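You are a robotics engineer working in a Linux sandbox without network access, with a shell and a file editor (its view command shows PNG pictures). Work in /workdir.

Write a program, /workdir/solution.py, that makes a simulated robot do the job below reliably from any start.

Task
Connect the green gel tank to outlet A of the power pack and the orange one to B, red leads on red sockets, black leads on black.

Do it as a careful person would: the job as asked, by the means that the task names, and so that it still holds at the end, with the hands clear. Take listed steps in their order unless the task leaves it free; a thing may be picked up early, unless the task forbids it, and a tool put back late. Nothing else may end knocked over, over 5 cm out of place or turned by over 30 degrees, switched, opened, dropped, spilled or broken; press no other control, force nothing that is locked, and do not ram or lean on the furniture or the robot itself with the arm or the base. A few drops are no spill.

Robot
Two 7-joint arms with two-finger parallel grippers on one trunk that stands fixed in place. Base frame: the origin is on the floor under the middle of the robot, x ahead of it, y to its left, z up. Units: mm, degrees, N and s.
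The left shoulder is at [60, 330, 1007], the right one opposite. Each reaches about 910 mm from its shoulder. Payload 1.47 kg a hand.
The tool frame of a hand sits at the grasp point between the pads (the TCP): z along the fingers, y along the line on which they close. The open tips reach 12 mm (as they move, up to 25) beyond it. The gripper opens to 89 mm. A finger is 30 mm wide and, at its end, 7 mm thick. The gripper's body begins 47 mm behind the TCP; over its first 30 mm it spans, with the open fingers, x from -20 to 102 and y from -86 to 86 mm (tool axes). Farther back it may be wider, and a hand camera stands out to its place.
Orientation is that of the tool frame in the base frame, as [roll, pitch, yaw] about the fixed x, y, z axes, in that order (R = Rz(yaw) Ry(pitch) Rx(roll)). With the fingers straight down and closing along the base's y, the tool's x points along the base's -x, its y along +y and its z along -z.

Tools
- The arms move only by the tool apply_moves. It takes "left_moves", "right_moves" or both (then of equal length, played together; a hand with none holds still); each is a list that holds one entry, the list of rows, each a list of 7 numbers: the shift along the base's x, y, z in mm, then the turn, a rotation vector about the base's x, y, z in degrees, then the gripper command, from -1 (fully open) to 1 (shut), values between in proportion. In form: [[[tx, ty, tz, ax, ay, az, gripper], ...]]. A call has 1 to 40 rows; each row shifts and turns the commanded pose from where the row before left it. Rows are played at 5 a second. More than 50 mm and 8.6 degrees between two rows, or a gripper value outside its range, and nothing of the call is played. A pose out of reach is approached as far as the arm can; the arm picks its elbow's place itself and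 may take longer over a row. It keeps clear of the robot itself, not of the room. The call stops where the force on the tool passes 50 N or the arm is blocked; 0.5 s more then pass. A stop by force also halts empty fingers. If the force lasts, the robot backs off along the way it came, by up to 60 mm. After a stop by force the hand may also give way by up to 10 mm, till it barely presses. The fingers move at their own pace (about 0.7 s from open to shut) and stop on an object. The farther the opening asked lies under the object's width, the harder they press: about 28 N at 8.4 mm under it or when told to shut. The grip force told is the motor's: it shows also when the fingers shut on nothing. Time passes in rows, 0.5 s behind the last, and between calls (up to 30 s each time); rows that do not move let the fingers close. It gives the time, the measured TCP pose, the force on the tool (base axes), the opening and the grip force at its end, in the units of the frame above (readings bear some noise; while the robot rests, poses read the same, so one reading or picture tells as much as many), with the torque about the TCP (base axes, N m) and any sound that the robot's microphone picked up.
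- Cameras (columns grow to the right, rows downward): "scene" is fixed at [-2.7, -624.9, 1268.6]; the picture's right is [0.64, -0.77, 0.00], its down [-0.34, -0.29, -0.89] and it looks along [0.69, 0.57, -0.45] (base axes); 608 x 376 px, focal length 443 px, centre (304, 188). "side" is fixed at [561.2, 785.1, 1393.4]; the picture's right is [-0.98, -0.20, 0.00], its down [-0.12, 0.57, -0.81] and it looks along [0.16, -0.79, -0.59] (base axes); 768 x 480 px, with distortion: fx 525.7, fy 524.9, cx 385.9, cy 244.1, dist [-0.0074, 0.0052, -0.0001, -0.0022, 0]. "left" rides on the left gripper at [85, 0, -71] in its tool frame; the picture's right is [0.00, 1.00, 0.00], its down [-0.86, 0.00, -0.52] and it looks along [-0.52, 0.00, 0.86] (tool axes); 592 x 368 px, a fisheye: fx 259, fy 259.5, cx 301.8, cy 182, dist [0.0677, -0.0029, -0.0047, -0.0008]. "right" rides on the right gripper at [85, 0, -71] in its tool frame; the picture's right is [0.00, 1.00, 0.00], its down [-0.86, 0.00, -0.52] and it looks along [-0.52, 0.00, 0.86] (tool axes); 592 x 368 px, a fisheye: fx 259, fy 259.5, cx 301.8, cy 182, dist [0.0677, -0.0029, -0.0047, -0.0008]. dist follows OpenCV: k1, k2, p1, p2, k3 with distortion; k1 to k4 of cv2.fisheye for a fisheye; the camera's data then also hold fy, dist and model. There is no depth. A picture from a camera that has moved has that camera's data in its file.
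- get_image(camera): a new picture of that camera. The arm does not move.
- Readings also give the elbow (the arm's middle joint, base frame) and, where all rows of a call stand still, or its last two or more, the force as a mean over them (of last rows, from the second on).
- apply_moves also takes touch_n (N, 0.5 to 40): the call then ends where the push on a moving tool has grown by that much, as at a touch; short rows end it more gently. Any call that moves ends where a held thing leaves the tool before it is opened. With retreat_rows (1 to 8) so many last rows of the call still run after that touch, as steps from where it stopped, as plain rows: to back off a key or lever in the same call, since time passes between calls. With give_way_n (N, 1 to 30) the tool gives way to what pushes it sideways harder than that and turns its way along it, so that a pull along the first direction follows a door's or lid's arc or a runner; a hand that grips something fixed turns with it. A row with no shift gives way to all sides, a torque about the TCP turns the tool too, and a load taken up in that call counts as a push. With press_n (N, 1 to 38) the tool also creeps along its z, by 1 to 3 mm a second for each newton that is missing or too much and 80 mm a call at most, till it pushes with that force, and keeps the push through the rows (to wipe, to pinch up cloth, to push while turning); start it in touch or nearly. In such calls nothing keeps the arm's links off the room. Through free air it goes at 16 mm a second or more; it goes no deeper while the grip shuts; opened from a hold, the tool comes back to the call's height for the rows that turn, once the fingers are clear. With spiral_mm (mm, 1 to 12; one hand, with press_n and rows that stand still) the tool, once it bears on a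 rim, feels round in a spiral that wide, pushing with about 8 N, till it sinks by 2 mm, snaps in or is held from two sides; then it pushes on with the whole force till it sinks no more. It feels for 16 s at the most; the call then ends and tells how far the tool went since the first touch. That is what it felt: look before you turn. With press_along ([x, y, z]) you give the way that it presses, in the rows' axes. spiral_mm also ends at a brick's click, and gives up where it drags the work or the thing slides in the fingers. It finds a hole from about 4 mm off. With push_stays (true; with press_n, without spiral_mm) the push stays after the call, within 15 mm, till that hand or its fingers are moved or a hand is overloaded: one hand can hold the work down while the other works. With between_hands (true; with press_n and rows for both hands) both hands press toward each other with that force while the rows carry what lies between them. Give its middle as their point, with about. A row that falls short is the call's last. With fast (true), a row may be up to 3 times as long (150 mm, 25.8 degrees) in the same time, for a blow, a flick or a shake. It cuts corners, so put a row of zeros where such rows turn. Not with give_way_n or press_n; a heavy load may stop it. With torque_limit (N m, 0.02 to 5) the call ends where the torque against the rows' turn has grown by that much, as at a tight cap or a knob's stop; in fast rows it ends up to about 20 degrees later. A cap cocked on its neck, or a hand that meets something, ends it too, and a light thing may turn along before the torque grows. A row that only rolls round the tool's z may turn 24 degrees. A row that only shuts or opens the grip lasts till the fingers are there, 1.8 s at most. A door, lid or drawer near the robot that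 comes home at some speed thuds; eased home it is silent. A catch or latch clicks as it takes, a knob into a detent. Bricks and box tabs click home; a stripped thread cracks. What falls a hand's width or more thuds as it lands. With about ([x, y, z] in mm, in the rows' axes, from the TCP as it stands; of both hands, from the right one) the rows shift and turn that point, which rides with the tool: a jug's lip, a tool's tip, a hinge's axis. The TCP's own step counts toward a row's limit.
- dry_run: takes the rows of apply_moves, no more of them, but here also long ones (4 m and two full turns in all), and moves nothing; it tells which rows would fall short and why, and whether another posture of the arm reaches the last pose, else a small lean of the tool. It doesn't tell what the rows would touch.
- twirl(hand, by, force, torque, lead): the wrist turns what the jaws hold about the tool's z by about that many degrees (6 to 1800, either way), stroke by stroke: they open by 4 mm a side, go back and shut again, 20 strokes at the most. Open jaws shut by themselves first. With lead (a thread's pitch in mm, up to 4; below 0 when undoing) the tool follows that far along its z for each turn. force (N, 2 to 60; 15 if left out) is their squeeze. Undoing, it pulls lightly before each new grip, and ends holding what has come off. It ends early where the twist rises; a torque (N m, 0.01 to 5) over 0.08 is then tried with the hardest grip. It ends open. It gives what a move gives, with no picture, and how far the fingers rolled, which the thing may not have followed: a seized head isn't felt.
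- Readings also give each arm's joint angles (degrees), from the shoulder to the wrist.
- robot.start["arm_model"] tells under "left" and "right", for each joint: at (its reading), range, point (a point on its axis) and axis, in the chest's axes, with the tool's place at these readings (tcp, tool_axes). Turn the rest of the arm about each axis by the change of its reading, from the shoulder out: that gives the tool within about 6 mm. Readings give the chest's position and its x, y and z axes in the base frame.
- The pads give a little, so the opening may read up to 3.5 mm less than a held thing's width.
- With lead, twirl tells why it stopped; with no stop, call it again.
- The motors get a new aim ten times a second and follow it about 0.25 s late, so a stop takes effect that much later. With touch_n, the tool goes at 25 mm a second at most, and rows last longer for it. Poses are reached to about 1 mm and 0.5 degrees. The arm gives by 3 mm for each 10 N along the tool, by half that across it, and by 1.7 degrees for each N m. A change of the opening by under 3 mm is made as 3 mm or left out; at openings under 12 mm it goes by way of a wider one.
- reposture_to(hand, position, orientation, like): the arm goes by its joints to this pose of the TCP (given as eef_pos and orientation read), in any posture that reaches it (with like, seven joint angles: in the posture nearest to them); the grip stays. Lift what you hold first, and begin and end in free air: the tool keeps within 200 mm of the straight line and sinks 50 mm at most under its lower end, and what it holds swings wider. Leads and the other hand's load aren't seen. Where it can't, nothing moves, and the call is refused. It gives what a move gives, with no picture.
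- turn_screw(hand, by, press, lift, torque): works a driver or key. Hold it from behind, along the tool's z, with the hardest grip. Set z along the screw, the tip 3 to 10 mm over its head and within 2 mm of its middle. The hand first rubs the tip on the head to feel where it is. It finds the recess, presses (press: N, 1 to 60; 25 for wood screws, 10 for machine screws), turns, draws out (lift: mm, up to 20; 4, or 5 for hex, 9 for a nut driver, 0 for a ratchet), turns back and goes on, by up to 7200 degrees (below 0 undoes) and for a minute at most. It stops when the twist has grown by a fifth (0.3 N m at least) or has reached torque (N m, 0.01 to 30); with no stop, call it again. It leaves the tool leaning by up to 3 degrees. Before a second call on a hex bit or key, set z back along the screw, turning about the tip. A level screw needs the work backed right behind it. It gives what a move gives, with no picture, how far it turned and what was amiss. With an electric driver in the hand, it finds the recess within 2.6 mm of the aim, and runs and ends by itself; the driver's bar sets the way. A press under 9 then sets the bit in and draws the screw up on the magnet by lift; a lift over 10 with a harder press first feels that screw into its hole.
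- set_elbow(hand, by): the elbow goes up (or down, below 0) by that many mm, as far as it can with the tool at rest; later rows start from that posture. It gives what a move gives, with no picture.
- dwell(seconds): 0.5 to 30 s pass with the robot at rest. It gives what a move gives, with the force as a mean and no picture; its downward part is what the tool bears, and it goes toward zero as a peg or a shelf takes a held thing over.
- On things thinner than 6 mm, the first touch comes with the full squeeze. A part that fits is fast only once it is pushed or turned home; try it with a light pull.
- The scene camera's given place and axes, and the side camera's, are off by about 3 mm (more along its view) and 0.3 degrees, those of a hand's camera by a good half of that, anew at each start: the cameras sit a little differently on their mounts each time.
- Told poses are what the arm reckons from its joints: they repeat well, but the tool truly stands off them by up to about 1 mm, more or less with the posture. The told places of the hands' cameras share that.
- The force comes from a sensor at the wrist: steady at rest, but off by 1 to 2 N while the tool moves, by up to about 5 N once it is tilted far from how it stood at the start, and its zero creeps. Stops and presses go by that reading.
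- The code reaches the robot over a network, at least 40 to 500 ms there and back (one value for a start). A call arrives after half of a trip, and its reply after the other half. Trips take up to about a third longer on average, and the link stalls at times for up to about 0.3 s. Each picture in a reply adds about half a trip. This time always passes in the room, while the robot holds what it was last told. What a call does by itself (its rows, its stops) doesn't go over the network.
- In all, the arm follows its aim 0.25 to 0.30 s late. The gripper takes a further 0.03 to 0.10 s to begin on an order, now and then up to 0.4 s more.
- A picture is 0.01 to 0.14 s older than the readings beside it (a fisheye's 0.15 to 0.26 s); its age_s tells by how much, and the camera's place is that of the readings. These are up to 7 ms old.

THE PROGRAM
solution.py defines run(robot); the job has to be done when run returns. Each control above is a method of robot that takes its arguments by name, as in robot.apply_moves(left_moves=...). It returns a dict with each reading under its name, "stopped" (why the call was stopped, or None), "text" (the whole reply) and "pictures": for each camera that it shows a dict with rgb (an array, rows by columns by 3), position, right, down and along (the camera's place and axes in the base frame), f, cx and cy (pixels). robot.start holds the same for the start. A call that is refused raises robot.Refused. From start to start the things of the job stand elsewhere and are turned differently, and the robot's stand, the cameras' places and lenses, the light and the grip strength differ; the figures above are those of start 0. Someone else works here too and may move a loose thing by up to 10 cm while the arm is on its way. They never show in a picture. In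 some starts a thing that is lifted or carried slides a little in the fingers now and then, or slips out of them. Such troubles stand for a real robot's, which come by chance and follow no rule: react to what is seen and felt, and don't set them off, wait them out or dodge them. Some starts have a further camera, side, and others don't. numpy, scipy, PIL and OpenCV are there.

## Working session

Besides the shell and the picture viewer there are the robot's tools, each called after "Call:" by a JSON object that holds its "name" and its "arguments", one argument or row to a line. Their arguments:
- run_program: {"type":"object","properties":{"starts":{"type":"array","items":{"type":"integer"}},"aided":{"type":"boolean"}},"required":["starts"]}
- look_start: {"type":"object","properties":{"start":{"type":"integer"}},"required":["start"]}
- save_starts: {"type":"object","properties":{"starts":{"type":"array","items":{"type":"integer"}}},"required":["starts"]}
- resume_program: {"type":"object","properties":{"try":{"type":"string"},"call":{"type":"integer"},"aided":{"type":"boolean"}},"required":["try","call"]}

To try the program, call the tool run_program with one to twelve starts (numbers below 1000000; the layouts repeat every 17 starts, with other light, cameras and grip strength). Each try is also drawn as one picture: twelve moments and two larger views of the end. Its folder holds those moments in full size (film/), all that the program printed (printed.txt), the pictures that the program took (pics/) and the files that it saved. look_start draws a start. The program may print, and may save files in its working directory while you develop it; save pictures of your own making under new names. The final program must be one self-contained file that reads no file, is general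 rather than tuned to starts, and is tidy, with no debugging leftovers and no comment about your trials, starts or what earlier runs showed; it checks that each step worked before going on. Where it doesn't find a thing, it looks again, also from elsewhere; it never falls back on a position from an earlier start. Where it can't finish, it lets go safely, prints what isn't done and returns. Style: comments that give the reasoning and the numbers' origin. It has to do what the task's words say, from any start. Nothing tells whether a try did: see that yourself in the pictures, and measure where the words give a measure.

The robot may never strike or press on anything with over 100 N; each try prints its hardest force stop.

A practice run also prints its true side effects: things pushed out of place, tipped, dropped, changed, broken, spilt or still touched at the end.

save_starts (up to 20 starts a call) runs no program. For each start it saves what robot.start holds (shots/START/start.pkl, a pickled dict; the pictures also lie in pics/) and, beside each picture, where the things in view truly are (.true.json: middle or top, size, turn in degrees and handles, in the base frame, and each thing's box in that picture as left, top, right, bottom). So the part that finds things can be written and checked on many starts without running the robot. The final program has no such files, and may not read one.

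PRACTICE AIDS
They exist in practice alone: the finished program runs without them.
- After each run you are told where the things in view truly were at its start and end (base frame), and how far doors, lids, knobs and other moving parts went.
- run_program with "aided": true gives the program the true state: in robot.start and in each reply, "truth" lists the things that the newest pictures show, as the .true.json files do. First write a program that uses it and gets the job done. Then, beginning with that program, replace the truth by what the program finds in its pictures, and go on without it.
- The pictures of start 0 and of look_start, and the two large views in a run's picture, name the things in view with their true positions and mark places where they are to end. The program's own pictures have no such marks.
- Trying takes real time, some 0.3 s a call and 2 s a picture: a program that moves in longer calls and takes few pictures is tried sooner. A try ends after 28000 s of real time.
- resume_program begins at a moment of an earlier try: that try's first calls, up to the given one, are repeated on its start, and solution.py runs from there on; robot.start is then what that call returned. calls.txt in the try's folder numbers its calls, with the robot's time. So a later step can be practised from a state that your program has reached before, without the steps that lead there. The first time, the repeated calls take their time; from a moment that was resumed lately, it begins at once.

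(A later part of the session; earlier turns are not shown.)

Call:
{"name": "run_program", "arguments": {
  "starts": [1,2,4,6,7,9,10,11,12,14,15,16],
  "aided": true
}}

```text
start 1: the program ran to its end; ended at 55 s after 33 calls; force stops 0; side effects: none; picture: runs/008_start1/film.png
truly, at the start (base frame, mm): red lead middle [764.0, 190.0, 742.0]; red banana plug middle [613.0, 156.0, 746.0], turned -86.0 degrees; red banana plug middle [610.0, 201.0, 746.0], turned -86.0 degrees; black lead middle [811.0, 375.0, 742.0]; black banana plug middle [667.0, 317.0, 746.0], turned -76.0 degrees; black banana plug middle [657.0, 361.0, 746.0], turned -76.0 degrees; black lead middle [754.0, -416.0, 743.0]; black banana plug middle [600.0, -409.0, 746.0], turned -88.0 degrees; black banana plug middle [605.0, -451.0, 746.0], turned -78.0 degrees; red lead middle [814.0, -428.0, 745.0]; red banana plug middle [683.0, -505.0, 746.0], turned -55.0 degrees; red banana plug middle [706.0, -541.0, 746.0], turned -48.0 degrees; electrophoresis tank middle [678.0, 60.0, 780.0], turned 174.0 degrees; electrophoresis tank middle [676.0, -319.0, 780.0], turned -179.0 degrees; gel power pack middle [725.0, -131.0, 787.0], turned -91.0 degrees
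truly, at the end (base frame, mm): red lead middle [764.0, 190.0, 742.0]; red banana plug middle [613.0, 156.0, 746.0], turned -86.0 degrees; red banana plug middle [610.0, 201.0, 746.0], turned -86.0 degrees; black lead middle [811.0, 375.0, 742.0]; black banana plug middle [667.0, 317.0, 746.0], turned -76.0 degrees; black banana plug middle [657.0, 361.0, 746.0], turned -76.0 degrees; black lead middle [754.0, -416.0, 743.0]; black banana plug middle [600.0, -409.0, 746.0], turned -88.0 degrees; black banana plug middle [605.0, -451.0, 746.0], turned -78.0 degrees; red lead middle [814.0, -428.0, 745.0]; red banana plug middle [683.0, -505.0, 746.0], turned -55.0 degrees; red banana plug middle [706.0, -541.0, 746.0], turned -48.0 degrees; electrophoresis tank middle [676.0, -319.0, 780.0], turned -179.0 degrees; gel power pack middle [725.0, -131.0, 787.0], turned -91.0 degrees
right 1.2 [ 428.9 -330.1 1050.7] err [-1.1 -0.1  0.7] [  71.7  -42.5  -51.5  122.3  -31.8   87.5 -149.9] [  45.  -508.1 1244.9] None
left 2.8 [ 5.209e+02 -2.000e-01  9.303e+02] err [ 0.9 -0.2  0.3] [ 3.540e+01  2.030e+01  2.000e-01  9.670e+01 -1.000e-01  6.310e+01
 -1.445e+02] [ 182.9  242.1 1264. ] None
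left 5.1 [590.2 -59.6 803.4] err [-0.   1.   0.4] [  35.1   47.3    1.7   74.9   -1.4   57.8 -143.6] [ 264.1  184.  1167. ] None
right 13.0 [ 749.4 -129.9  931.5] err [-0.6  1.5 -0.5] [ 23.5  42.8 -23.9  72.3  55.3  61.9 -87.5] [ 283.1 -255.9 1188.9] None
right 14.2 [ 750.2 -132.6  873.1] err [ 0.2 -1.2  1.1] [ 22.3  46.3 -21.1  75.   58.   56.6 -92.5] [ 294.9 -253.9 1174. ] None
right 17.5 [ 429.8 -330.8 1049.3] err [-0.2 -0.8 -0.7] [ 22.4 -40.  -17.8 142.9 -16.5  56.1  13.1] [ -73.  -402.1 1264.1] None
left 19.2 [558.9 -60.  999.8] err [-1.1 -0.4 -0.2] [  36.7   33.9    2.1   64.6   -1.1   81.5 -142.6] [ 225.2  204.9 1221. ] None
left 25.7 [ 640.   189.9 1019.2] err [ 0.   0.9 -0.8] [ 43.7  11.5 -31.2 101.8   2.1  50.6  12.8] [ 153.1  279.  1285. ] None
left 27.3 [585.2 199.6 860.9] err [ 0.1  0.3 -0.1] [ 37.8  22.4 -26.5 108.6  12.8  51.9   8.9] [ 196.8  253.2 1260. ] None
left 28.6 [642.7 309.7 861.1] err [-0.  -1.3  0.1] [ 27.2  31.4 -30.4  96.7  18.2  57.2   4.5] [ 242.   265.8 1232.9] None
left 33.2 [589.1  85.1 881.2] err [-1.6  0.4 -0.8] [-62.2 103.6  69.8 134.7 -35.5 -21.4 -77.9] [234.1 555.  920. ] None
left 35.1 [742.6  68.8 881.8] err [ 0.8 -0.  -0.2] [-43.1 110.9  85.7  99.3 -33.7  -1.8 -77.6] [295.  477.9 898.8] None
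left 38.9 [ 428.5  329.8 1049.1] err [-1.5 -0.2 -0.9] [-153.    41.   158.8  142.6  -19.7   57.3   16.3] [ -70.1  417.1 1260. ] None
right 41.5 [ 639.9 -449.9 1021.2] err [-0.1  1.1  1.2] [ 22.2  11.9 -38.4 101.6  14.5  52.7 -21.7] [ 166.  -321.9 1284.9] None
right 43.1 [ 580.3 -456.9  860.1] err [-0.2 -0.7 -0.9] [ 19.4  23.4 -36.6 110.   17.7  52.1 -37.8] [ 216.9 -308.1 1259.1] None
right 45.5 [ 662.8 -518.8  860.7] err [ 0.3  0.5 -0.3] [  2.9  40.6 -28.1  81.7  20.2  62.6 -63.4] [ 287.1 -343.2 1199.1] None
right 49.0 [ 589.2 -336.6  882. ] err [0.9 0.5 0. ] [ -23.6   31.1   -4.5  124.3   97.6   88.8 -155.7] [ 238.  -411.9 1231. ] None
right 50.9 [ 740.1 -334.6  881.6] err [-0.1 -0.1 -0.4] [ -19.3   49.4   -0.7   91.7  102.3   81.3 -141.8] [ 302.2 -414.9 1157.8] None
right 55.3 [ 430.9 -329.5 1050.1] err [0.9 0.5 0.1] [-31.1 -41.4  24.4 141.7  22.3  58.5 -18.1] [ -63.9 -230.  1258. ] None

start 2: the program ran to its end; ended at 60 s after 33 calls; force stops 0; side effects: none; picture: runs/008_start2/film.png
truly, at the start (base frame, mm): red lead middle [787.0, 304.0, 743.0]; red banana plug middle [637.0, 260.0, 746.0], turned -83.0 degrees; red banana plug middle [636.0, 300.0, 746.0], turned -87.0 degrees; black lead middle [728.0, 312.0, 744.0]; black banana plug middle [575.0, 343.0, 746.0], turned -112.0 degrees; black banana plug middle [593.0, 387.0, 746.0], turned -110.0 degrees; black lead middle [777.0, -348.0, 742.0]; black banana plug middle [640.0, -276.0, 746.0], turned -109.0 degrees; black banana plug middle [625.0, -318.0, 746.0], turned -109.0 degrees; red lead middle [710.0, -502.0, 727.0]; red banana plug middle [588.0, -416.0, 746.0], turned -121.0 degrees; red banana plug middle [565.0, -455.0, 746.0], turned -121.0 degrees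; electrophoresis tank middle [666.0, -187.0, 780.0], turned -179.0 degrees
truly, at the end (base frame, mm): red lead middle [787.0, 304.0, 743.0]; red banana plug middle [637.0, 260.0, 746.0], turned -83.0 degrees; red banana plug middle [636.0, 300.0, 746.0], turned -87.0 degrees; black lead middle [728.0, 312.0, 744.0]; black banana plug middle [575.0, 343.0, 746.0], turned -112.0 degrees; black banana plug middle [593.0, 387.0, 746.0], turned -110.0 degrees; black lead middle [777.0, -348.0, 742.0]; black banana plug middle [640.0, -276.0, 746.0], turned -109.0 degrees; black banana plug middle [625.0, -318.0, 746.0], turned -109.0 degrees; red lead middle [710.0, -502.0, 727.0]; red banana plug middle [588.0, -416.0, 746.0], turned -121.0 degrees; red banana plug middle [565.0, -455.0, 746.0], turned -121.0 degrees; electrophoresis tank middle [666.0, -187.0, 780.0], turned -179.0 degrees; electrophoresis tank middle [671.0, 157.0, 780.0], turned -179.0 degrees
right 2.1 [ 430.2 -329.7 1050. ] err [0.2 0.3 0. ] [  71.5  -41.7  -51.6  122.2  -31.5   87.2 -150.1] [  45.  -504.8 1247.8] None
left 4.2 [5.21e+02 6.00e-01 9.31e+02] err [1.  0.6 1. ] [  50.8   21.   -17.9   96.7    7.1   63.4 -149.2] [ 168.1  222.8 1263. ] None
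left 6.1 [588.2  50.3 802.5] err [-0.5  0.1 -0.5] [  42.2   36.6  -17.1   95.5   13.1   49.7 -158.1] [ 229.9  197.1 1211.9] None
right 14.8 [752.1 -12.6 932.8] err [ 0.1 -0.5  0.8] [ 24.6  48.2 -11.2  61.9  44.3  54.9 -72.7] [ 293.9 -234.  1164.2] None
right 16.0 [752.2 -11.3 872. ] err [0.2 0.8 0. ] [ 25.3  52.  -11.2  64.9  48.5  49.6 -77.9] [ 302.1 -227.2 1147. ] None
right 20.5 [ 429.3 -329.5 1049.7] err [-0.7  0.5 -0.3] [ 20.8 -39.4 -16.4 142.5 -15.2  56.4  12.5] [ -72.1 -396.  1264.8] None
left 22.2 [559.5  50.5 999.8] err [-0.5  0.2 -0.2] [  44.7   20.2  -19.2   86.5    7.    74.6 -153.2] [ 177.   238.2 1265. ] None
left 27.7 [ 640.9  306.7 1018.1] err [ 0.9 -0.3 -1.9] [ 52.2  11.3 -53.5 105.7  11.7  50.   -5.2] [ 147.1  286.  1287.9] None
left 29.4 [611.2 299.2 862.5] err [0.2 0.5 1.5] [ 42.8  29.6 -45.5 105.2  25.1  55.5 -10.8] [ 214.9  237.2 1242.8] None
left 31.0 [552.3 351.7 859.8] err [ 0.5 -0.7 -1.2] [ 40.8  17.1 -45.6 120.1  16.4  49.  -36.6] [ 175.9  279.  1275.9] None
left 34.7 [583.7 172.8 882.4] err [0.4 0.3 0.4] [  25.3   28.8  -30.7  135.7  125.6   90.9 -156.5] [ 235.   276.9 1242.1] None
left 36.7 [735.  175.7 882. ] err [-0.2  0.6  0. ] [  20.1   47.5  -27.9  102.7  129.9   85.  -141.8] [ 300.9  268.1 1171. ] None
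left 41.2 [ 430.5  329.3 1050.3] err [ 0.5 -0.7  0.3] [-15.6 -38.5  12.5 142.5  11.4  55.5  -8.9] [ -74.   281.1 1267.8] None
right 43.7 [ 639.1 -333.9 1020.6] err [-0.9 -0.9  0.6] [ 24.2   7.  -25.9 106.3   4.7  49.4  -3.6] [ 145.  -317.  1292.1] None
right 45.4 [ 601.5 -310.4  862. ] err [ 0.1 -0.5  1. ] [ 26.7  22.4 -27.1 108.5  12.6  51.9  12.6] [ 209.1 -282.  1260.1] None
right 47.6 [ 568.  -402.1  859.2] err [ 1.4  1.  -1.8] [ 21.6  18.2 -31.7 115.6  12.6  49.5  13.7] [ 195.1 -305.8 1271. ] None
right 53.9 [ 577.2 -205.   881.4] err [-1.1  0.1 -0.6] [-57.5  71.8  45.  119.9 -92.7 -47.6  -1.6] [ 246.9 -553.8 1063.2] None
right 55.9 [ 730.6 -202.8  882.4] err [ 0.4 -0.3  0.4] [ -30.8   81.3   37.4   66.2 -102.9  -53.7   35.1] [ 331.1 -454.  1009.8] None
right 59.6 [ 429.8 -330.3 1050. ] err [-0.2 -0.3  0. ] [ -91.8  -35.6   58.8  115.6 -136.4  -70.3  136.1] [ 110.  -182.9 1261. ] None

start 4: the program ran to its end; ended at 69 s after 33 calls; force stops 0; side effects: none; picture: runs/008_start4/film.png
truly, at the start (base frame, mm): red lead middle [704.0, 297.0, 742.0]; red banana plug middle [551.0, 274.0, 746.0], turned -90.0 degrees; red banana plug middle [551.0, 319.0, 746.0], turned -90.0 degrees; black lead middle [791.0, 406.0, 742.0]; black banana plug middle [645.0, 355.0, 746.0], turned -79.0 degrees; black banana plug middle [637.0, 399.0, 746.0], turned -79.0 degrees; black lead middle [814.0, -291.0, 742.0]; black banana plug middle [663.0, -325.0, 746.0], turned -69.0 degrees; black banana plug middle [679.0, -367.0, 746.0], turned -69.0 degrees; red lead middle [726.0, -394.0, 742.0]; red banana plug middle [570.0, -388.0, 746.0], turned -60.0 degrees; red banana plug middle [592.0, -427.0, 746.0], turned -60.0 degrees; electrophoresis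 tank middle [657.0, 166.0, 780.0], turned 178.0 degrees; electrophoresis tank middle [662.0, -198.0, 780.0], turned -175.0 degrees; gel power pack middle [731.0, -18.0, 787.0], turned -89.0 degrees
truly, at the end (base frame, mm): red lead middle [704.0, 297.0, 742.0]; red banana plug middle [551.0, 274.0, 746.0], turned -90.0 degrees; red banana plug middle [551.0, 319.0, 746.0], turned -90.0 degrees; black lead middle [791.0, 406.0, 742.0]; black banana plug middle [645.0, 355.0, 746.0], turned -79.0 degrees; black banana plug middle [637.0, 399.0, 746.0], turned -79.0 degrees; black lead middle [814.0, -291.0, 742.0]; black banana plug middle [663.0, -325.0, 746.0], turned -69.0 degrees; black banana plug middle [679.0, -367.0, 746.0], turned -69.0 degrees; red lead middle [726.0, -394.0, 742.0]; red banana plug middle [570.0, -388.0, 746.0], turned -60.0 degrees; red banana plug middle [592.0, -427.0, 746.0], turned -60.0 degrees; electrophoresis tank middle [662.0, -198.0, 780.0], turned -175.0 degrees; electrophoresis tank middle [657.0, 166.0, 780.0], turned 178.0 degrees
right 2.1 [ 431.  -329.4 1050.7] err [1.  0.6 0.7] [  71.7  -41.5  -51.7  122.   -31.4   87.3 -150.1] [  46.  -504.1 1248. ] None
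left 4.7 [5.198e+02 1.000e-01 9.313e+02] err [-0.2  0.1  1.3] [  60.    22.3  -28.7   96.9   11.7   63.8 -152.1] [ 158.8  209.9 1261.1] None
left 7.0 [593.6  47.6 802. ] err [-0.2 -0.  -1. ] [  48.9   39.9  -26.1   92.7   20.8   52.6 -163.7] [ 224.9  176.  1201. ] None
right 16.0 [756.6 -18.6 932.8] err [ 0.6 -1.   0.8] [ 24.1  48.7 -11.7  61.2  44.8  55.3 -73.2] [ 296.2 -235.9 1161.9] None
right 18.5 [755.5 -15.6 871.9] err [-0.5  2.  -0.1] [ 25.1  52.6 -11.9  63.9  48.8  50.5 -78. ] [ 304.1 -228.  1143.9] None
right 22.7 [ 429.6 -330.9 1049.3] err [-0.4 -0.9 -0.7] [ 20.8 -39.4 -16.6 142.5 -15.1  56.3  12. ] [ -72.  -396.1 1264.9] None
left 25.3 [560.7  47.4 999.5] err [ 0.7 -0.2 -0.5] [  53.3   21.8  -29.8   86.2   11.1   74.6 -156.7] [ 170.8  224.1 1262.1] None
left 31.0 [ 639.6  301.6 1021.2] err [-0.4 -0.4  1.2] [ 67.8  18.3 -72.2 105.1  22.4  52.5 -11.7] [ 147.   250.  1280.1] None
left 34.1 [526.3 319.6 861.9] err [0.3 0.6 0.9] [ 67.3  19.5 -68.6 125.7  24.   49.4 -16.5] [ 150.   241.8 1277. ] None
left 36.8 [619.6 349.3 859.9] err [-0.9 -0.9 -1.1] [ 44.8  37.7 -56.7 101.9  36.   60.7 -14.3] [ 234.   219.1 1220.9] None
left 41.5 [568.6 186.3 883.3] err [-0.7  0.9  1.3] [  27.1   28.2  -34.7  138.5  124.    93.7 -156.6] [ 231.   275.9 1245. ] None
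left 44.0 [721.2 180.2 881.4] err [ 0.   0.1 -0.6] [  21.9   46.9  -30.5  105.8  130.3   87.8 -142.5] [ 297.1  262.9 1174.1] None
left 49.0 [ 430.6  330.  1050.8] err [0.6 0.  0.8] [-17.  -38.6  13.6 142.3  12.1  55.9  -9.6] [ -73.1  276.  1268.1] None
right 50.9 [ 641.9 -338.2 1020.5] err [ 1.9 -0.2  0.5] [ 23.9   7.7 -26.2 105.5   5.1  49.7  -4.3] [ 148.  -316.  1290.9] None
right 53.7 [ 654.9 -376.   861.9] err [-0.8 -0.   0.9] [ 14.6  32.3 -23.5  93.3  14.8  57.5 -34.7] [ 256.  -300.9 1229.1] None
right 56.4 [ 549.3 -400.7  859.1] err [ 1.  -0.2 -1.9] [ 16.1  13.8 -25.3 120.2   7.9  47.7 -43.6] [ 178.  -319.1 1280.1] None
right 61.3 [ 573.4 -221.4  883. ] err [-1.1  0.   1. ] [   1.3   25.5  -14.3  135.6  114.1   87.6 -160.2] [ 232.  -339.  1249.1] None
right 64.3 [ 725.  -208.5  883. ] err [-1.  -0.3  1. ] [   3.7   43.4  -12.6  103.3  118.9   80.5 -146. ] [ 299. -326. 1185.] None
right 69.2 [ 431.3 -328.7 1049. ] err [ 1.3  1.3 -1. ] [-23.7 -39.5  19.  142.1  16.9  56.7 -13.5] [ -69. -255. 1265.] None

start 6: the program ran to its end; ended at 57 s after 33 calls; force stops 0; side effects: none; picture: runs/008_start6/film.png
truly, at the start (base frame, mm): red lead middle [703.0, 311.0, 742.0]; red banana plug middle [554.0, 269.0, 746.0], turned -83.0 degrees; red banana plug middle [548.0, 313.0, 746.0], turned -83.0 degrees; black lead middle [788.0, 391.0, 742.0]; black banana plug middle [634.0, 399.0, 746.0], turned -101.0 degrees; black banana plug middle [643.0, 443.0, 746.0], turned -101.0 degrees; black lead middle [796.0, -291.0, 744.0]; black banana plug middle [642.0, -280.0, 746.0], turned -87.0 degrees; black banana plug middle [646.0, -325.0, 746.0], turned -82.0 degrees; red lead middle [796.0, -349.0, 742.0]; red banana plug middle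 [644.0, -385.0, 746.0], turned -82.0 degrees; red banana plug middle [665.0, -423.0, 746.0], turned -70.0 degrees; electrophoresis tank middle [672.0, 156.0, 780.0], turned 175.0 degrees; gel power pack middle [731.0, -25.0, 787.0], turned -87.0 degrees
truly, at the end (base frame, mm): red lead middle [703.0, 311.0, 742.0]; red banana plug middle [554.0, 269.0, 746.0], turned -83.0 degrees; red banana plug middle [548.0, 313.0, 746.0], turned -83.0 degrees; black lead middle [788.0, 391.0, 742.0]; black banana plug middle [634.0, 399.0, 746.0], turned -101.0 degrees; black banana plug middle [643.0, 443.0, 746.0], turned -101.0 degrees; black lead middle [796.0, -291.0, 744.0]; black banana plug middle [642.0, -280.0, 746.0], turned -87.0 degrees; black banana plug middle [646.0, -325.0, 746.0], turned -82.0 degrees; red lead middle [796.0, -349.0, 742.0]; red banana plug middle [644.0, -385.0, 746.0], turned -82.0 degrees; red banana plug middle [665.0, -423.0, 746.0], turned -70.0 degrees; electrophoresis tank middle [665.0, -196.0, 780.0], turned -179.0 degrees; electrophoresis tank middle [672.0, 156.0, 780.0], turned 175.0 degrees
right 1.6 [ 430.1 -330.  1049.9] err [ 0.1  0.  -0.1] [  58.1  -32.8  -44.9  123.1  -22.6   82.2 -158.5] [  24.1 -457.9 1273. ] None
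left 3.7 [ 5.203e+02 -2.000e-01  9.292e+02] err [ 0.3 -0.2 -0.8] [  42.7   20.4   -8.2   96.9    3.3   63.  -146.5] [ 176.   233.2 1263.1] None
left 5.5 [591.3  36.5 802.7] err [-0.3  0.7 -0.3] [  36.7   37.5   -9.5   92.6    7.4   50.7 -152.7] [ 240.8  205.9 1208.1] None
right 13.6 [755.8 -23.8 931.7] err [-0.2 -0.1 -0.3] [ 19.3  48.   -3.6  62.   38.   53.7 -71.1] [ 300.  -250.1 1164.1] None
right 14.8 [756.8 -24.3 873. ] err [ 0.8 -0.6  1. ] [ 18.4  51.5  -1.4  65.1  39.8  47.7 -76. ] [ 309.  -247.9 1147.9] None
right 19.3 [ 430.2 -328.2 1049.8] err [ 0.2  1.8 -0.2] [ 13.8 -38.2 -10.8 142.6  -9.8  55.4   8.3] [ -73.9 -372.9 1269.1] None
left 21.0 [ 559.4   36.5 1000.6] err [-0.6  0.   0.6] [  39.1   20.8  -10.8   84.8    3.9   74.6 -149.1] [ 183.9  241.9 1263. ] None
left 26.4 [ 641.5  295.1 1019.9] err [ 1.5  0.1 -0.1] [ 39.4   8.7 -37.8 105.6   6.   49.4  -0.5] [ 146.   300.9 1290. ] None
left 28.5 [523.  310.  861.1] err [-0.2  0.   0.1] [ 42.2   9.4 -40.6 126.8   8.6  46.5   3. ] [ 148.1  297.1 1288.9] None
left 30.1 [609.5 404.7 861.4] err [0.  0.9 0.4] [ 23.2  26.9 -35.3 104.8  19.   54.3 -31.4] [ 229.   291.  1248.9] None
left 34.0 [584.4 179.1 883.2] err [-0.1 -0.3  1.2] [   7.9   26.1  -14.   134.8  120.7   85.3 -159.9] [ 234.9  319.  1247.9] None
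left 36.0 [735.8 165.4 880.4] err [-0.2 -0.8 -1.6] [   7.6   44.7  -11.5  101.1  122.8   76.9 -146.5] [ 302.   308.  1179.2] None
left 40.6 [ 430.4  329.2 1049.9] err [ 0.4 -0.8 -0.1] [-23.4 -39.4  18.7 141.9  16.5  57.1 -13.1] [ -69.1  256.  1264.8] None
right 43.0 [ 639.3 -345.8 1020.9] err [-0.7 -0.8  0.9] [ 15.1   6.7 -17.7 106.2   3.5  49.4  -3.7] [ 145.1 -323.9 1291.9] None
right 45.5 [ 621.6 -328.4  860.3] err [ 0.4  0.1 -0.7] [ 12.7  24.6 -14.2 103.3   7.3  53.1 -12.7] [ 226.9 -306.1 1251.9] None
right 46.8 [ 619.5 -387.7  860.5] err [ 0.3  0.8 -0.5] [  7.5  24.9 -15.3 103.    8.   53.3 -19.3] [ 229.9 -321.9 1252. ] None
right 50.8 [ 577.8 -215.4  881.6] err [ 0.5 -1.3 -0.4] [ -15.3   25.8    3.7  134.4  111.6   81.3 -162.4] [ 228.9 -373.  1248.2] None
right 52.8 [ 728.9 -210.2  881.5] err [-0.3  1.3 -0.5] [ -10.5   43.5    4.5  101.6  111.8   72.1 -149.3] [ 295.9 -370.  1183. ] None
right 56.7 [ 429.2 -331.6 1050.2] err [-0.8 -1.6  0.2] [-32.2 -42.2  24.9 142.   23.2  58.7 -19.1] [ -65.  -224.9 1256.1] None

start 7: the program ran to its end; ended at 64 s after 33 calls; force stops 0; side effects: trolley is still touched; picture: runs/008_start7/film.png
truly, at the start (base frame, mm): red lead middle [716.0, 362.0, 742.0]; red banana plug middle [561.0, 368.0, 746.0], turned -100.0 degrees; red banana plug middle [569.0, 412.0, 746.0], turned -100.0 degrees; black lead middle [752.0, 507.0, 742.0]; black banana plug middle [600.0, 475.0, 746.0], turned -86.0 degrees; black banana plug middle [597.0, 520.0, 746.0], turned -86.0 degrees; black lead middle [714.0, -197.0, 742.0]; black banana plug middle [560.0, -198.0, 746.0], turned -81.0 degrees; black banana plug middle [566.0, -242.0, 746.0], turned -81.0 degrees; red lead middle [794.0, -348.0,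 742.0]; red banana plug middle [641.0, -324.0, 746.0], turned -90.0 degrees; red banana plug middle [641.0, -369.0, 746.0], turned -90.0 degrees; electrophoresis tank middle [662.0, -108.0, 780.0], turned -177.0 degrees; gel power pack middle [728.0, 71.0, 787.0], turned -91.0 degrees
truly, at the end (base frame, mm): red lead middle [716.0, 362.0, 742.0]; red banana plug middle [561.0, 368.0, 746.0], turned -100.0 degrees; red banana plug middle [569.0, 412.0, 746.0], turned -100.0 degrees; black lead middle [752.0, 507.0, 742.0]; black banana plug middle [600.0, 475.0, 746.0], turned -86.0 degrees; black banana plug middle [597.0, 520.0, 746.0], turned -86.0 degrees; black banana plug middle [560.0, -198.0, 746.0], turned -81.0 degrees; black banana plug middle [566.0, -242.0, 746.0], turned -81.0 degrees; red lead middle [794.0, -348.0, 742.0]; red banana plug middle [641.0, -324.0, 746.0], turned -90.0 degrees; red banana plug middle [641.0, -369.0, 746.0], turned -90.0 degrees; electrophoresis tank middle [662.0, -108.0, 780.0], turned -177.0 degrees; gel power pack middle [728.0, 71.0, 787.0], turned -91.0 degrees; wiring chart middle [1016.0, 66.0, 891.0], turned -83.0 degrees; electrophoresis tank middle [646.0, 256.0, 780.0], turned 179.0 degrees
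0.9  0.8 -0.1] [  41.3  -26.1  -33.3  123.8  -14.3   78.8 -166.4] [  12.1 -411.  1289. ] None
left 5.8 [ 5.196e+02 -1.000e-01  9.307e+02] err [-0.4 -0.1  0.7] [  71.1   25.7  -42.6   96.5   18.8   65.2 -156.6] [ 146.1  188.1 1254. ] None
left 8.7 [593.4 141.3 802.7] err [ 0.2 -0.1 -0.3] [  45.1   33.5  -29.   104.2   21.2   47.6 -175.3] [ 219.1  206.  1225.9] None
right 17.5 [752.8  72.  931.1] err [-0.2  1.4 -0.9] [ 19.2  59.3  12.7  44.9  17.6  52.9 -54.5] [ 318.9 -228.1 1113. ] None
right 19.9 [752.9  69.1 872.9] err [-0.1 -1.5  0.9] [ 18.6  60.7  13.4  51.7  18.4  44.9 -57.5] [ 322.  -229.  1105.9] None
right 24.4 [ 430.1 -329.5 1050.7] err [0.1 0.5 0.7] [  2.7 -37.7  -2.4 142.9  -1.5  54.6   1.3] [ -78.  -338.9 1271. ] None
left 26.2 [559.1 141.1 999.2] err [-0.9 -0.2 -0.8] [  45.9   12.6  -28.1   97.7    6.1   71.2 -164.5] [ 153.9  268.9 1283.1] None
left 32.1 [ 639.7  390.5 1019.6] err [-0.3 -0.5 -0.4] [ 51.2  14.3 -63.2 105.2  20.1  51.2 -19.5] [ 156.   285.  1284.9] None
left 34.3 [544.3 417.3 861.2] err [-0.1  1.   0.2] [ 43.4  21.2 -57.  119.7  23.2  50.9 -37.2] [ 187.   270.9 1269.9] None
left 36.0 [575.  472.9 861. ] err [-0.1 -0.4  0. ] [ 33.6  31.3 -55.9 108.9  31.   56.6 -32.5] [ 231.9  268.  1241.9] None
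left 40.4 [559.7 274.1 882.7] err [ 1.4 -0.   0.7] [  16.2   31.7  -38.6  136.   113.   102.1 -156.3] [ 250.1  309.  1235.1] None
left 42.7 [709.5 271.2 881.5] err [-0.7 -0.3 -0.5] [  12.5   47.7  -32.5  105.4  122.5   95.2 -141.3] [ 307.   303.9 1171.9] None
left 46.9 [ 429.3  329.9 1049.1] err [-0.7 -0.1 -0.9] [-17.  -38.9  13.6 142.8  12.1  55.6  -9.9] [ -74.   276.1 1267.1] None
right 49.7 [ 639.5 -249.7 1020.8] err [-0.5 -0.7  0.8] [  4.8   7.7   4.2 104.5  -4.7  50.2  11.4] [ 150.1 -318.1 1290. ] None
right 52.7 [ 542.5 -245.8  860.6] err [ 1.2  0.1 -0.4] [  4.5  11.5   5.6 121.4  -1.6  47.1   2. ] [ 168.9 -315.9 1284.1] None
right 55.3 [ 615.6 -322.7  860.7] err [-0.4  1.3 -0.3] [ -0.5  23.    1.4 104.8  -0.5  52.6   0.7] [ 223. -330. 1256.] None
right 60.5 [ 573.5 -130.9  881.5] err [-0.8 -2.1 -0.5] [ -75.4  107.3   75.6  142.3   -0.8  -14.2 -111.4] [ 179.1 -584.   908.1] None
right 62.7 [ 726.8 -120.3  883.1] err [0.7 0.5 1.1] [ -52.9  106.    85.1  108.1   -1.8   -0.8 -104.8] [ 271.1 -521.9  922.2] None
right 64.3 [ 726.4 -132.8  909.4] err [ 296.4  197.2 -140.6] [ -54.6  102.8   86.5  109.9    3.6   -1.  -106.2] [ 268.1 -532.1  939.1] stopped in row 3 (right hand): the arm was blocked; the commanded pose is now the measured one

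start 9: the program ran to its end; ended at 56 s after 33 calls; force stops 0; side effects: none; picture: runs/008_start9/film.png
truly, at the start (base frame, mm): red lead middle [748.0, 257.0, 742.0]; red banana plug middle [594.0, 266.0, 746.0], turned -102.0 degrees; red banana plug middle [603.0, 310.0, 746.0], turned -102.0 degrees; black lead middle [725.0, 358.0, 742.0]; black banana plug middle [571.0, 350.0, 746.0], turned -96.0 degrees; black banana plug middle [575.0, 395.0, 746.0], turned -96.0 degrees; black lead middle [803.0, -300.0, 742.0]; black banana plug middle [649.0, -305.0, 746.0], turned -80.0 degrees; black banana plug middle [657.0, -349.0, 746.0], turned -80.0 degrees; red lead middle [710.0, -396.0, 742.0]; red banana plug middle [557.0, -362.0, 746.0], turned -86.0 degrees; red banana plug middle [560.0, -407.0, 746.0], turned -86.0 degrees; electrophoresis tank middle [666.0, 159.0, 780.0], turned -175.0 degrees; gel power pack middle [730.0, -32.0, 787.0], turned -93.0 degrees
truly, at the end (base frame, mm): red lead middle [748.0, 257.0, 742.0]; red banana plug middle [594.0, 266.0, 746.0], turned -102.0 degrees; red banana plug middle [603.0, 310.0, 746.0], turned -102.0 degrees; black lead middle [725.0, 358.0, 742.0]; black banana plug middle [571.0, 350.0, 746.0], turned -96.0 degrees; black banana plug middle [575.0, 395.0, 746.0], turned -96.0 degrees; black lead middle [803.0, -300.0, 742.0]; black banana plug middle [649.0, -305.0, 746.0], turned -80.0 degrees; black banana plug middle [657.0, -349.0, 746.0], turned -80.0 degrees; red lead middle [710.0, -396.0, 742.0]; red banana plug middle [557.0, -362.0, 746.0], turned -86.0 degrees; red banana plug middle [560.0, -407.0, 746.0], turned -86.0 degrees; electrophoresis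 tank middle [682.0, -210.0, 780.0], turned 177.0 degrees; electrophoresis tank middle [666.0, 159.0, 780.0], turned -175.0 degrees
right 1.8 [ 429.9 -330.8 1049.7] err [-0.1 -0.8 -0.3] [  56.7  -32.4  -44.1  123.4  -22.    81.8 -159.2] [  22.  -455.1 1274.9] None
left 3.9 [5.202e+02 1.000e-01 9.295e+02] err [ 0.2  0.1 -0.5] [  42.9   20.4   -8.5   96.9    3.3   63.  -146.5] [ 176.   233.  1264.1] None
left 5.7 [597.8  43.  803.4] err [ 0.1 -0.   0.4] [  35.2   37.9   -8.9   91.7    7.1   51.2 -159.1] [ 245.1  209.  1205.9] None
right 14.4 [754.9 -33.2 933. ] err [-0.1  0.1  1. ] [ 18.5  46.8  -3.4  63.7  38.2  53.5 -72.2] [ 297.2 -253.9 1168.9] None
right 16.5 [755.5 -32.8 871. ] err [ 0.5  0.5 -1. ] [ 18.9  50.5  -3.1  67.   42.   47.5 -77.7] [ 306.1 -249.  1152.9] None
right 20.1 [ 429.6 -330.5 1050.3] err [-0.4 -0.5  0.3] [ 12.8 -38.5 -10.4 142.9  -9.2  55.1   7.5] [ -76.  -371.  1268.8] None
left 21.9 [ 559.5   43.1 1000.7] err [-0.5  0.1  0.7] [  38.3   19.8  -10.3   86.3    3.5   73.8 -155.7] [ 181.9  246.  1265.1] None
left 27.6 [ 639.8  287.5 1020.5] err [-0.2 -0.5  0.5] [ 38.7   8.1 -36.1 106.1   4.9  49.1   0.9] [ 143.9  302.1 1291. ] None
left 29.3 [578.3 316.2 860.4] err [-0.2  1.  -0.6] [ 34.1  19.6 -35.  114.4  14.8  50.1 -20.7] [ 192.  277. 1269.] None
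left 30.8 [546.1 351.7 861.3] err [-0.  -0.9  0.3] [ 34.5  14.  -38.3 121.6  11.2  48.1 -16.7] [ 170.   294.  1280.9] None
left 34.9 [578.4 170.1 882. ] err [-0.1  0.9  0. ] [  24.1   28.   -29.2  136.4  125.1   90.5 -157. ] [ 232.9  280.1 1244.1] None
left 36.9 [730.  182.4 882.6] err [ 0.  -0.   0.6] [  18.7   46.7  -27.2  103.5  128.4   85.6 -142.6] [ 300.   274.3 1174. ] None
left 40.8 [ 429.5  330.2 1048.9] err [-0.5  0.2 -1.1] [-17.4 -38.8  14.  142.7  12.3  55.7 -10. ] [ -74.1  274.9 1266.9] None
right 42.6 [ 640.3 -352.4 1018.6] err [ 0.3 -0.4 -1.4] [ 14.    7.2 -17.2 105.8   3.9  49.7  -5. ] [ 148. -324. 1291.] None
right 44.3 [ 632.7 -353.3  864. ] err [0.3 0.  3. ] [ 10.   26.2 -14.3 100.4   7.8  54.1 -17.2] [ 234.9 -312.1 1248. ] None
right 46.0 [ 531.4 -363.1  859.1] err [-0.7  0.6 -1.9] [ 12.4   9.2 -16.7 125.2   3.4  46.1 -10.5] [ 156.9 -323.9 1288.1] None
right 50.0 [ 594.7 -223.1  882. ] err [ 0.4 -0.3  0. ] [   2.8   28.1  -15.5  131.4  114.8   87.4 -157.5] [ 243.1 -335.2 1242. ] None
right 51.9 [ 747.  -230.3  884.3] err [0.9 0.5 2.3] [   1.3   46.9  -12.8   97.2  117.6   81.1 -143.6] [ 309.1 -336.  1170.2] None
right 55.6 [ 428.2 -331.  1048. ] err [-1.8 -1.  -2. ] [-22.2 -39.9  17.7 142.8  15.7  56.4 -12.9] [ -73.1 -259.  1264.1] None

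start 10: the program crashed; ended at 10 s after 8 calls; force stops 0; side effects: none; picture: runs/008_start10/film.png
truly, at the start (base frame, mm): red lead middle [806.0, 266.0, 742.0]; red banana plug middle [653.0, 251.0, 746.0], turned -93.0 degrees; red banana plug middle [655.0, 296.0, 746.0], turned -93.0 degrees; black lead middle [780.0, 408.0, 742.0]; black banana plug middle [629.0, 376.0, 746.0], turned -86.0 degrees; black banana plug middle [626.0, 421.0, 746.0], turned -86.0 degrees; black lead middle [814.0, -291.0, 742.0]; black banana plug middle [661.0, -316.0, 746.0], turned -73.0 degrees; black banana plug middle [674.0, -358.0, 746.0], turned -73.0 degrees; red lead middle [735.0, -462.0, 742.0]; red banana plug middle [596.0, -394.0, 746.0], turned -108.0 degrees; red banana plug middle [583.0, -437.0, 746.0], turned -108.0 degrees; electrophoresis tank middle [645.0, 154.0, 780.0], turned 180.0 degrees; foam box middle [595.0, -812.0, 892.0], turned -176.0 degrees; chilled aluminium block middle [595.0, -812.0, 880.0], turned -176.0 degrees; gel power pack middle [713.0, -30.0, 787.0], turned -95.0 degrees
truly, at the end (base frame, mm): red lead middle [806.0, 266.0, 742.0]; red banana plug middle [653.0, 251.0, 746.0], turned -93.0 degrees; red banana plug middle [655.0, 296.0, 746.0], turned -93.0 degrees; black lead middle [780.0, 408.0, 742.0]; black banana plug middle [629.0, 376.0, 746.0], turned -86.0 degrees; black banana plug middle [626.0, 421.0, 746.0], turned -86.0 degrees; black lead middle [814.0, -291.0, 742.0]; black banana plug middle [661.0, -316.0, 746.0], turned -73.0 degrees; black banana plug middle [674.0, -358.0, 746.0], turned -73.0 degrees; red lead middle [735.0, -462.0, 742.0]; red banana plug middle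 [596.0, -394.0, 746.0], turned -108.0 degrees; red banana plug middle [583.0, -437.0, 746.0], turned -108.0 degrees; electrophoresis tank middle [645.0, 154.0, 780.0], turned 180.0 degrees; gel power pack middle [713.0, -30.0, 787.0], turned -95.0 degrees; electrophoresis tank middle [665.0, -205.0, 780.0], turned 180.0 degrees; wiring chart middle [998.0, 70.0, 891.0], turned -87.0 degrees
right 2.2 [ 429.8 -329.3 1049.7] err [-0.2  0.7 -0.3] [-30.8 -23.9  25.4 124.2  10.1  77.9 170.6] [   7.1 -271.9 1294. ] None
left 4.7 [5.193e+02 3.000e-01 9.302e+02] err [-0.7  0.3  0.2] [  59.9   22.2  -28.5   97.1   11.6   63.6 -152. ] [ 159.   210.  1261.1] None
left 6.8 [583.6  49.7 803. ] err [0.2 0.1 0. ] [  49.8   37.6  -26.    96.3   20.3   50.7 -169.3] [ 217.   180.  1210.2] None
right 9.8 [ 438.  -330.3 1038.2] err [-299.9 -298.1  106.2] [-138.7 -101.4   31.8  111.3   76.   155.4  175.3] [ 301.1 -155.   993.1] None
Traceback (most recent call last):
  File "solution.py", line 36, in run
    R.go((c+25*n+[0,0,90],None))
    ~~~~^^^^^^^^^^^^^^^^^^^^^^^^
  File "solution.py", line 24, in go
    for i in range(0,len(rows),40): s.last=s.robot.apply_moves(**{s.name+'_moves':[rows[i:i+40]]},**k)
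                                           ~~~~~~~~~~~~~~~~~~~^^^^^^^^^^^^^^^^^^^^^^^^^^^^^^^^^^^^^^^^
Refused: row 1 steps farther than a row can; nothing moved

start 11: the program ran to its end; ended at 61 s after 33 calls; force stops 0; side effects: none; picture: runs/008_start11/film.png
truly, at the start (base frame, mm): red lead middle [805.0, 341.0, 743.0]; red banana plug middle [668.0, 271.0, 746.0], turned -69.0 degrees; red banana plug middle [652.0, 314.0, 746.0], turned -74.0 degrees; black lead middle [798.0, 404.0, 742.0]; black banana plug middle [646.0, 376.0, 746.0], turned -82.0 degrees; black banana plug middle [645.0, 421.0, 746.0], turned -89.0 degrees; black lead middle [812.0, -270.0, 742.0]; black banana plug middle [667.0, -323.0, 746.0], turned -62.0 degrees; black banana plug middle [688.0, -363.0, 746.0], turned -62.0 degrees; red lead middle [755.0, -431.0, 742.0]; red banana plug middle [606.0, -388.0, 746.0], turned -98.0 degrees; red banana plug middle [600.0, -432.0, 746.0], turned -98.0 degrees; electrophoresis tank middle [654.0, -207.0, 780.0], turned 174.0 degrees; electrophoresis tank middle [682.0, 159.0, 780.0], turned 175.0 degrees
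truly, at the end (base frame, mm): red lead middle [805.0, 341.0, 743.0]; red banana plug middle [668.0, 271.0, 746.0], turned -69.0 degrees; red banana plug middle [652.0, 314.0, 746.0], turned -74.0 degrees; black lead middle [798.0, 404.0, 742.0]; black banana plug middle [646.0, 376.0, 746.0], turned -82.0 degrees; black banana plug middle [645.0, 421.0, 746.0], turned -89.0 degrees; black lead middle [812.0, -270.0, 742.0]; black banana plug middle [667.0, -323.0, 746.0], turned -62.0 degrees; black banana plug middle [688.0, -363.0, 746.0], turned -62.0 degrees; red lead middle [755.0, -431.0, 742.0]; red banana plug middle [606.0, -388.0, 746.0], turned -98.0 degrees; red banana plug middle [600.0, -432.0, 746.0], turned -98.0 degrees; electrophoresis tank middle [654.0, -207.0, 780.0], turned 174.0 degrees; electrophoresis tank middle [682.0, 159.0, 780.0], turned 175.0 degrees
right 1.3 [ 430.  -330.  1050.5] err [0.  0.  0.5] [  71.7  -42.   -51.7  122.2  -31.6   87.3 -150. ] [  45. -506. 1247.] None
left 3.5 [5.206e+02 2.000e-01 9.299e+02] err [ 0.6  0.2 -0.1] [  62.    23.   -31.2   96.6   12.9   64.1 -152.9] [ 156.9  205.1 1259. ] None
left 5.5 [584.7  50.9 802.8] err [-1.  -0.1 -0.2] [  51.8   38.6  -28.8   95.9   22.7   51.4 -169.2] [ 215.   174.1 1207.1] None
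right 13.8 [742.5 -25.  930.9] err [-0.5  0.3 -1.1] [ 26.9  45.5 -15.5  67.1  48.1  55.1 -76.1] [ 284.1 -232.2 1176. ] None
right 15.4 [743.7 -25.1 873. ] err [0.7 0.2 1. ] [ 25.9  48.8 -12.5  70.3  50.9  48.8 -81.4] [ 294.  -229.  1161.1] None
right 19.2 [ 429.5 -330.  1049.8] err [-0.5  0.  -0.2] [ 21.1 -39.6 -16.7 142.6 -15.3  56.3  12.6] [ -73.1 -397.  1264.8] None
left 21.0 [ 560.1   50.9 1000.4] err [0.1 0.  0.4] [  55.4   21.9  -32.7   86.6   12.1   74.9 -161.6] [ 169.1  221.9 1261.9] None
left 26.8 [ 640.3  295.6 1020.4] err [ 0.3 -0.4  0.4] [ 70.9  21.9 -76.5 104.8  27.1  53.6 -13.8] [ 147.9  233.  1274. ] None
left 28.9 [627.8 307.2 860.9] err [-0.2  0.1 -0.1] [ 50.1  41.4 -59.8  99.5  40.   63.1  -7.1] [ 232.   194.9 1209. ] None
left 30.6 [621.4 372.8 861.5] err [0.2 0.3 0.5] [ 43.3  39.3 -58.5 101.1  37.7  61.7 -20.1] [ 241.2  221.  1216.1] None
left 35.0 [594.7 182.9 882.8] err [0.2 0.5 0.8] [  28.5   31.7  -35.5  133.5  126.    93.4 -154. ] [ 242.1  266.  1234.1] None
left 37.3 [746.  168.4 881.4] err [ 0.  -0.8 -0.6] [  23.2   50.4  -31.3  100.   132.9   85.9 -139.6] [ 304.9  255.  1159. ] None
left 41.5 [ 430.   330.9 1051.1] err [0.  0.9 1.1] [-13.5 -38.3  10.5 142.6   9.8  55.4  -8.2] [ -75.1  287.9 1269. ] None
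right 44.1 [ 639.6 -344.7 1020.6] err [-0.4 -0.7  0.6] [ 24.3   7.4 -27.3 105.8   5.6  49.9  -5.3] [ 147. -317. 1292.] None
right 46.2 [ 666.4 -375.   862.7] err [ 0.5 -0.3  1.7] [ 13.8  34.5 -23.1  89.5  15.3  59.2 -41.3] [ 265.  -301.  1220.9] None
right 49.1 [ 582.3 -384.   859.4] err [ 1.1  0.5 -1.6] [ 23.6  20.4 -31.8 112.8  13.6  50.3  -7.5] [ 203.1 -298.  1266. ] None
right 54.3 [ 566.6 -215.3  880.7] err [-0.1  0.5 -1.3] [   5.    25.5  -17.4  137.   115.1   88.8 -160.1] [ 232.1 -330.9 1250.2] None
right 57.2 [ 718.  -232.9  883. ] err [ 0.2 -1.2  1. ] [   2.8   43.1  -14.9  104.6  117.6   83.3 -145.9] [ 298.  -332.  1185.8] None
right 61.1 [ 429.4 -329.9 1049.6] err [-0.6  0.1 -0.4] [-22.7 -39.9  18.2 142.5  15.9  56.5 -13. ] [ -72.1 -256.9 1264. ] None

start 12: the program ran to its end; ended at 59 s after 33 calls; force stops 0; side effects: none; picture: runs/008_start12/film.png
truly, at the start (base frame, mm): red lead middle [814.0, 358.0, 742.0]; red banana plug middle [687.0, 270.0, 746.0], turned -64.0 degrees; red banana plug middle [667.0, 310.0, 746.0], turned -64.0 degrees; black lead middle [705.0, 264.0, 742.0]; black banana plug middle [551.0, 249.0, 746.0], turned -93.0 degrees; black banana plug middle [554.0, 294.0, 746.0], turned -93.0 degrees; black lead middle [759.0, -318.0, 742.0]; black banana plug middle [605.0, -308.0, 746.0], turned -86.0 degrees; black banana plug middle [608.0, -353.0, 746.0], turned -86.0 degrees; red lead middle [799.0, -446.0, 742.0]; red banana plug middle [646.0, -417.0, 746.0], turned -92.0 degrees; red banana plug middle [645.0, -462.0, 746.0], turned -92.0 degrees; electrophoresis tank middle [665.0, 165.0, 780.0], turned 180.0 degrees; electrophoresis tank middle [687.0, -201.0, 780.0], turned 174.0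 degrees; gel power pack middle [724.0, -19.0, 787.0], turned -84.0 degrees
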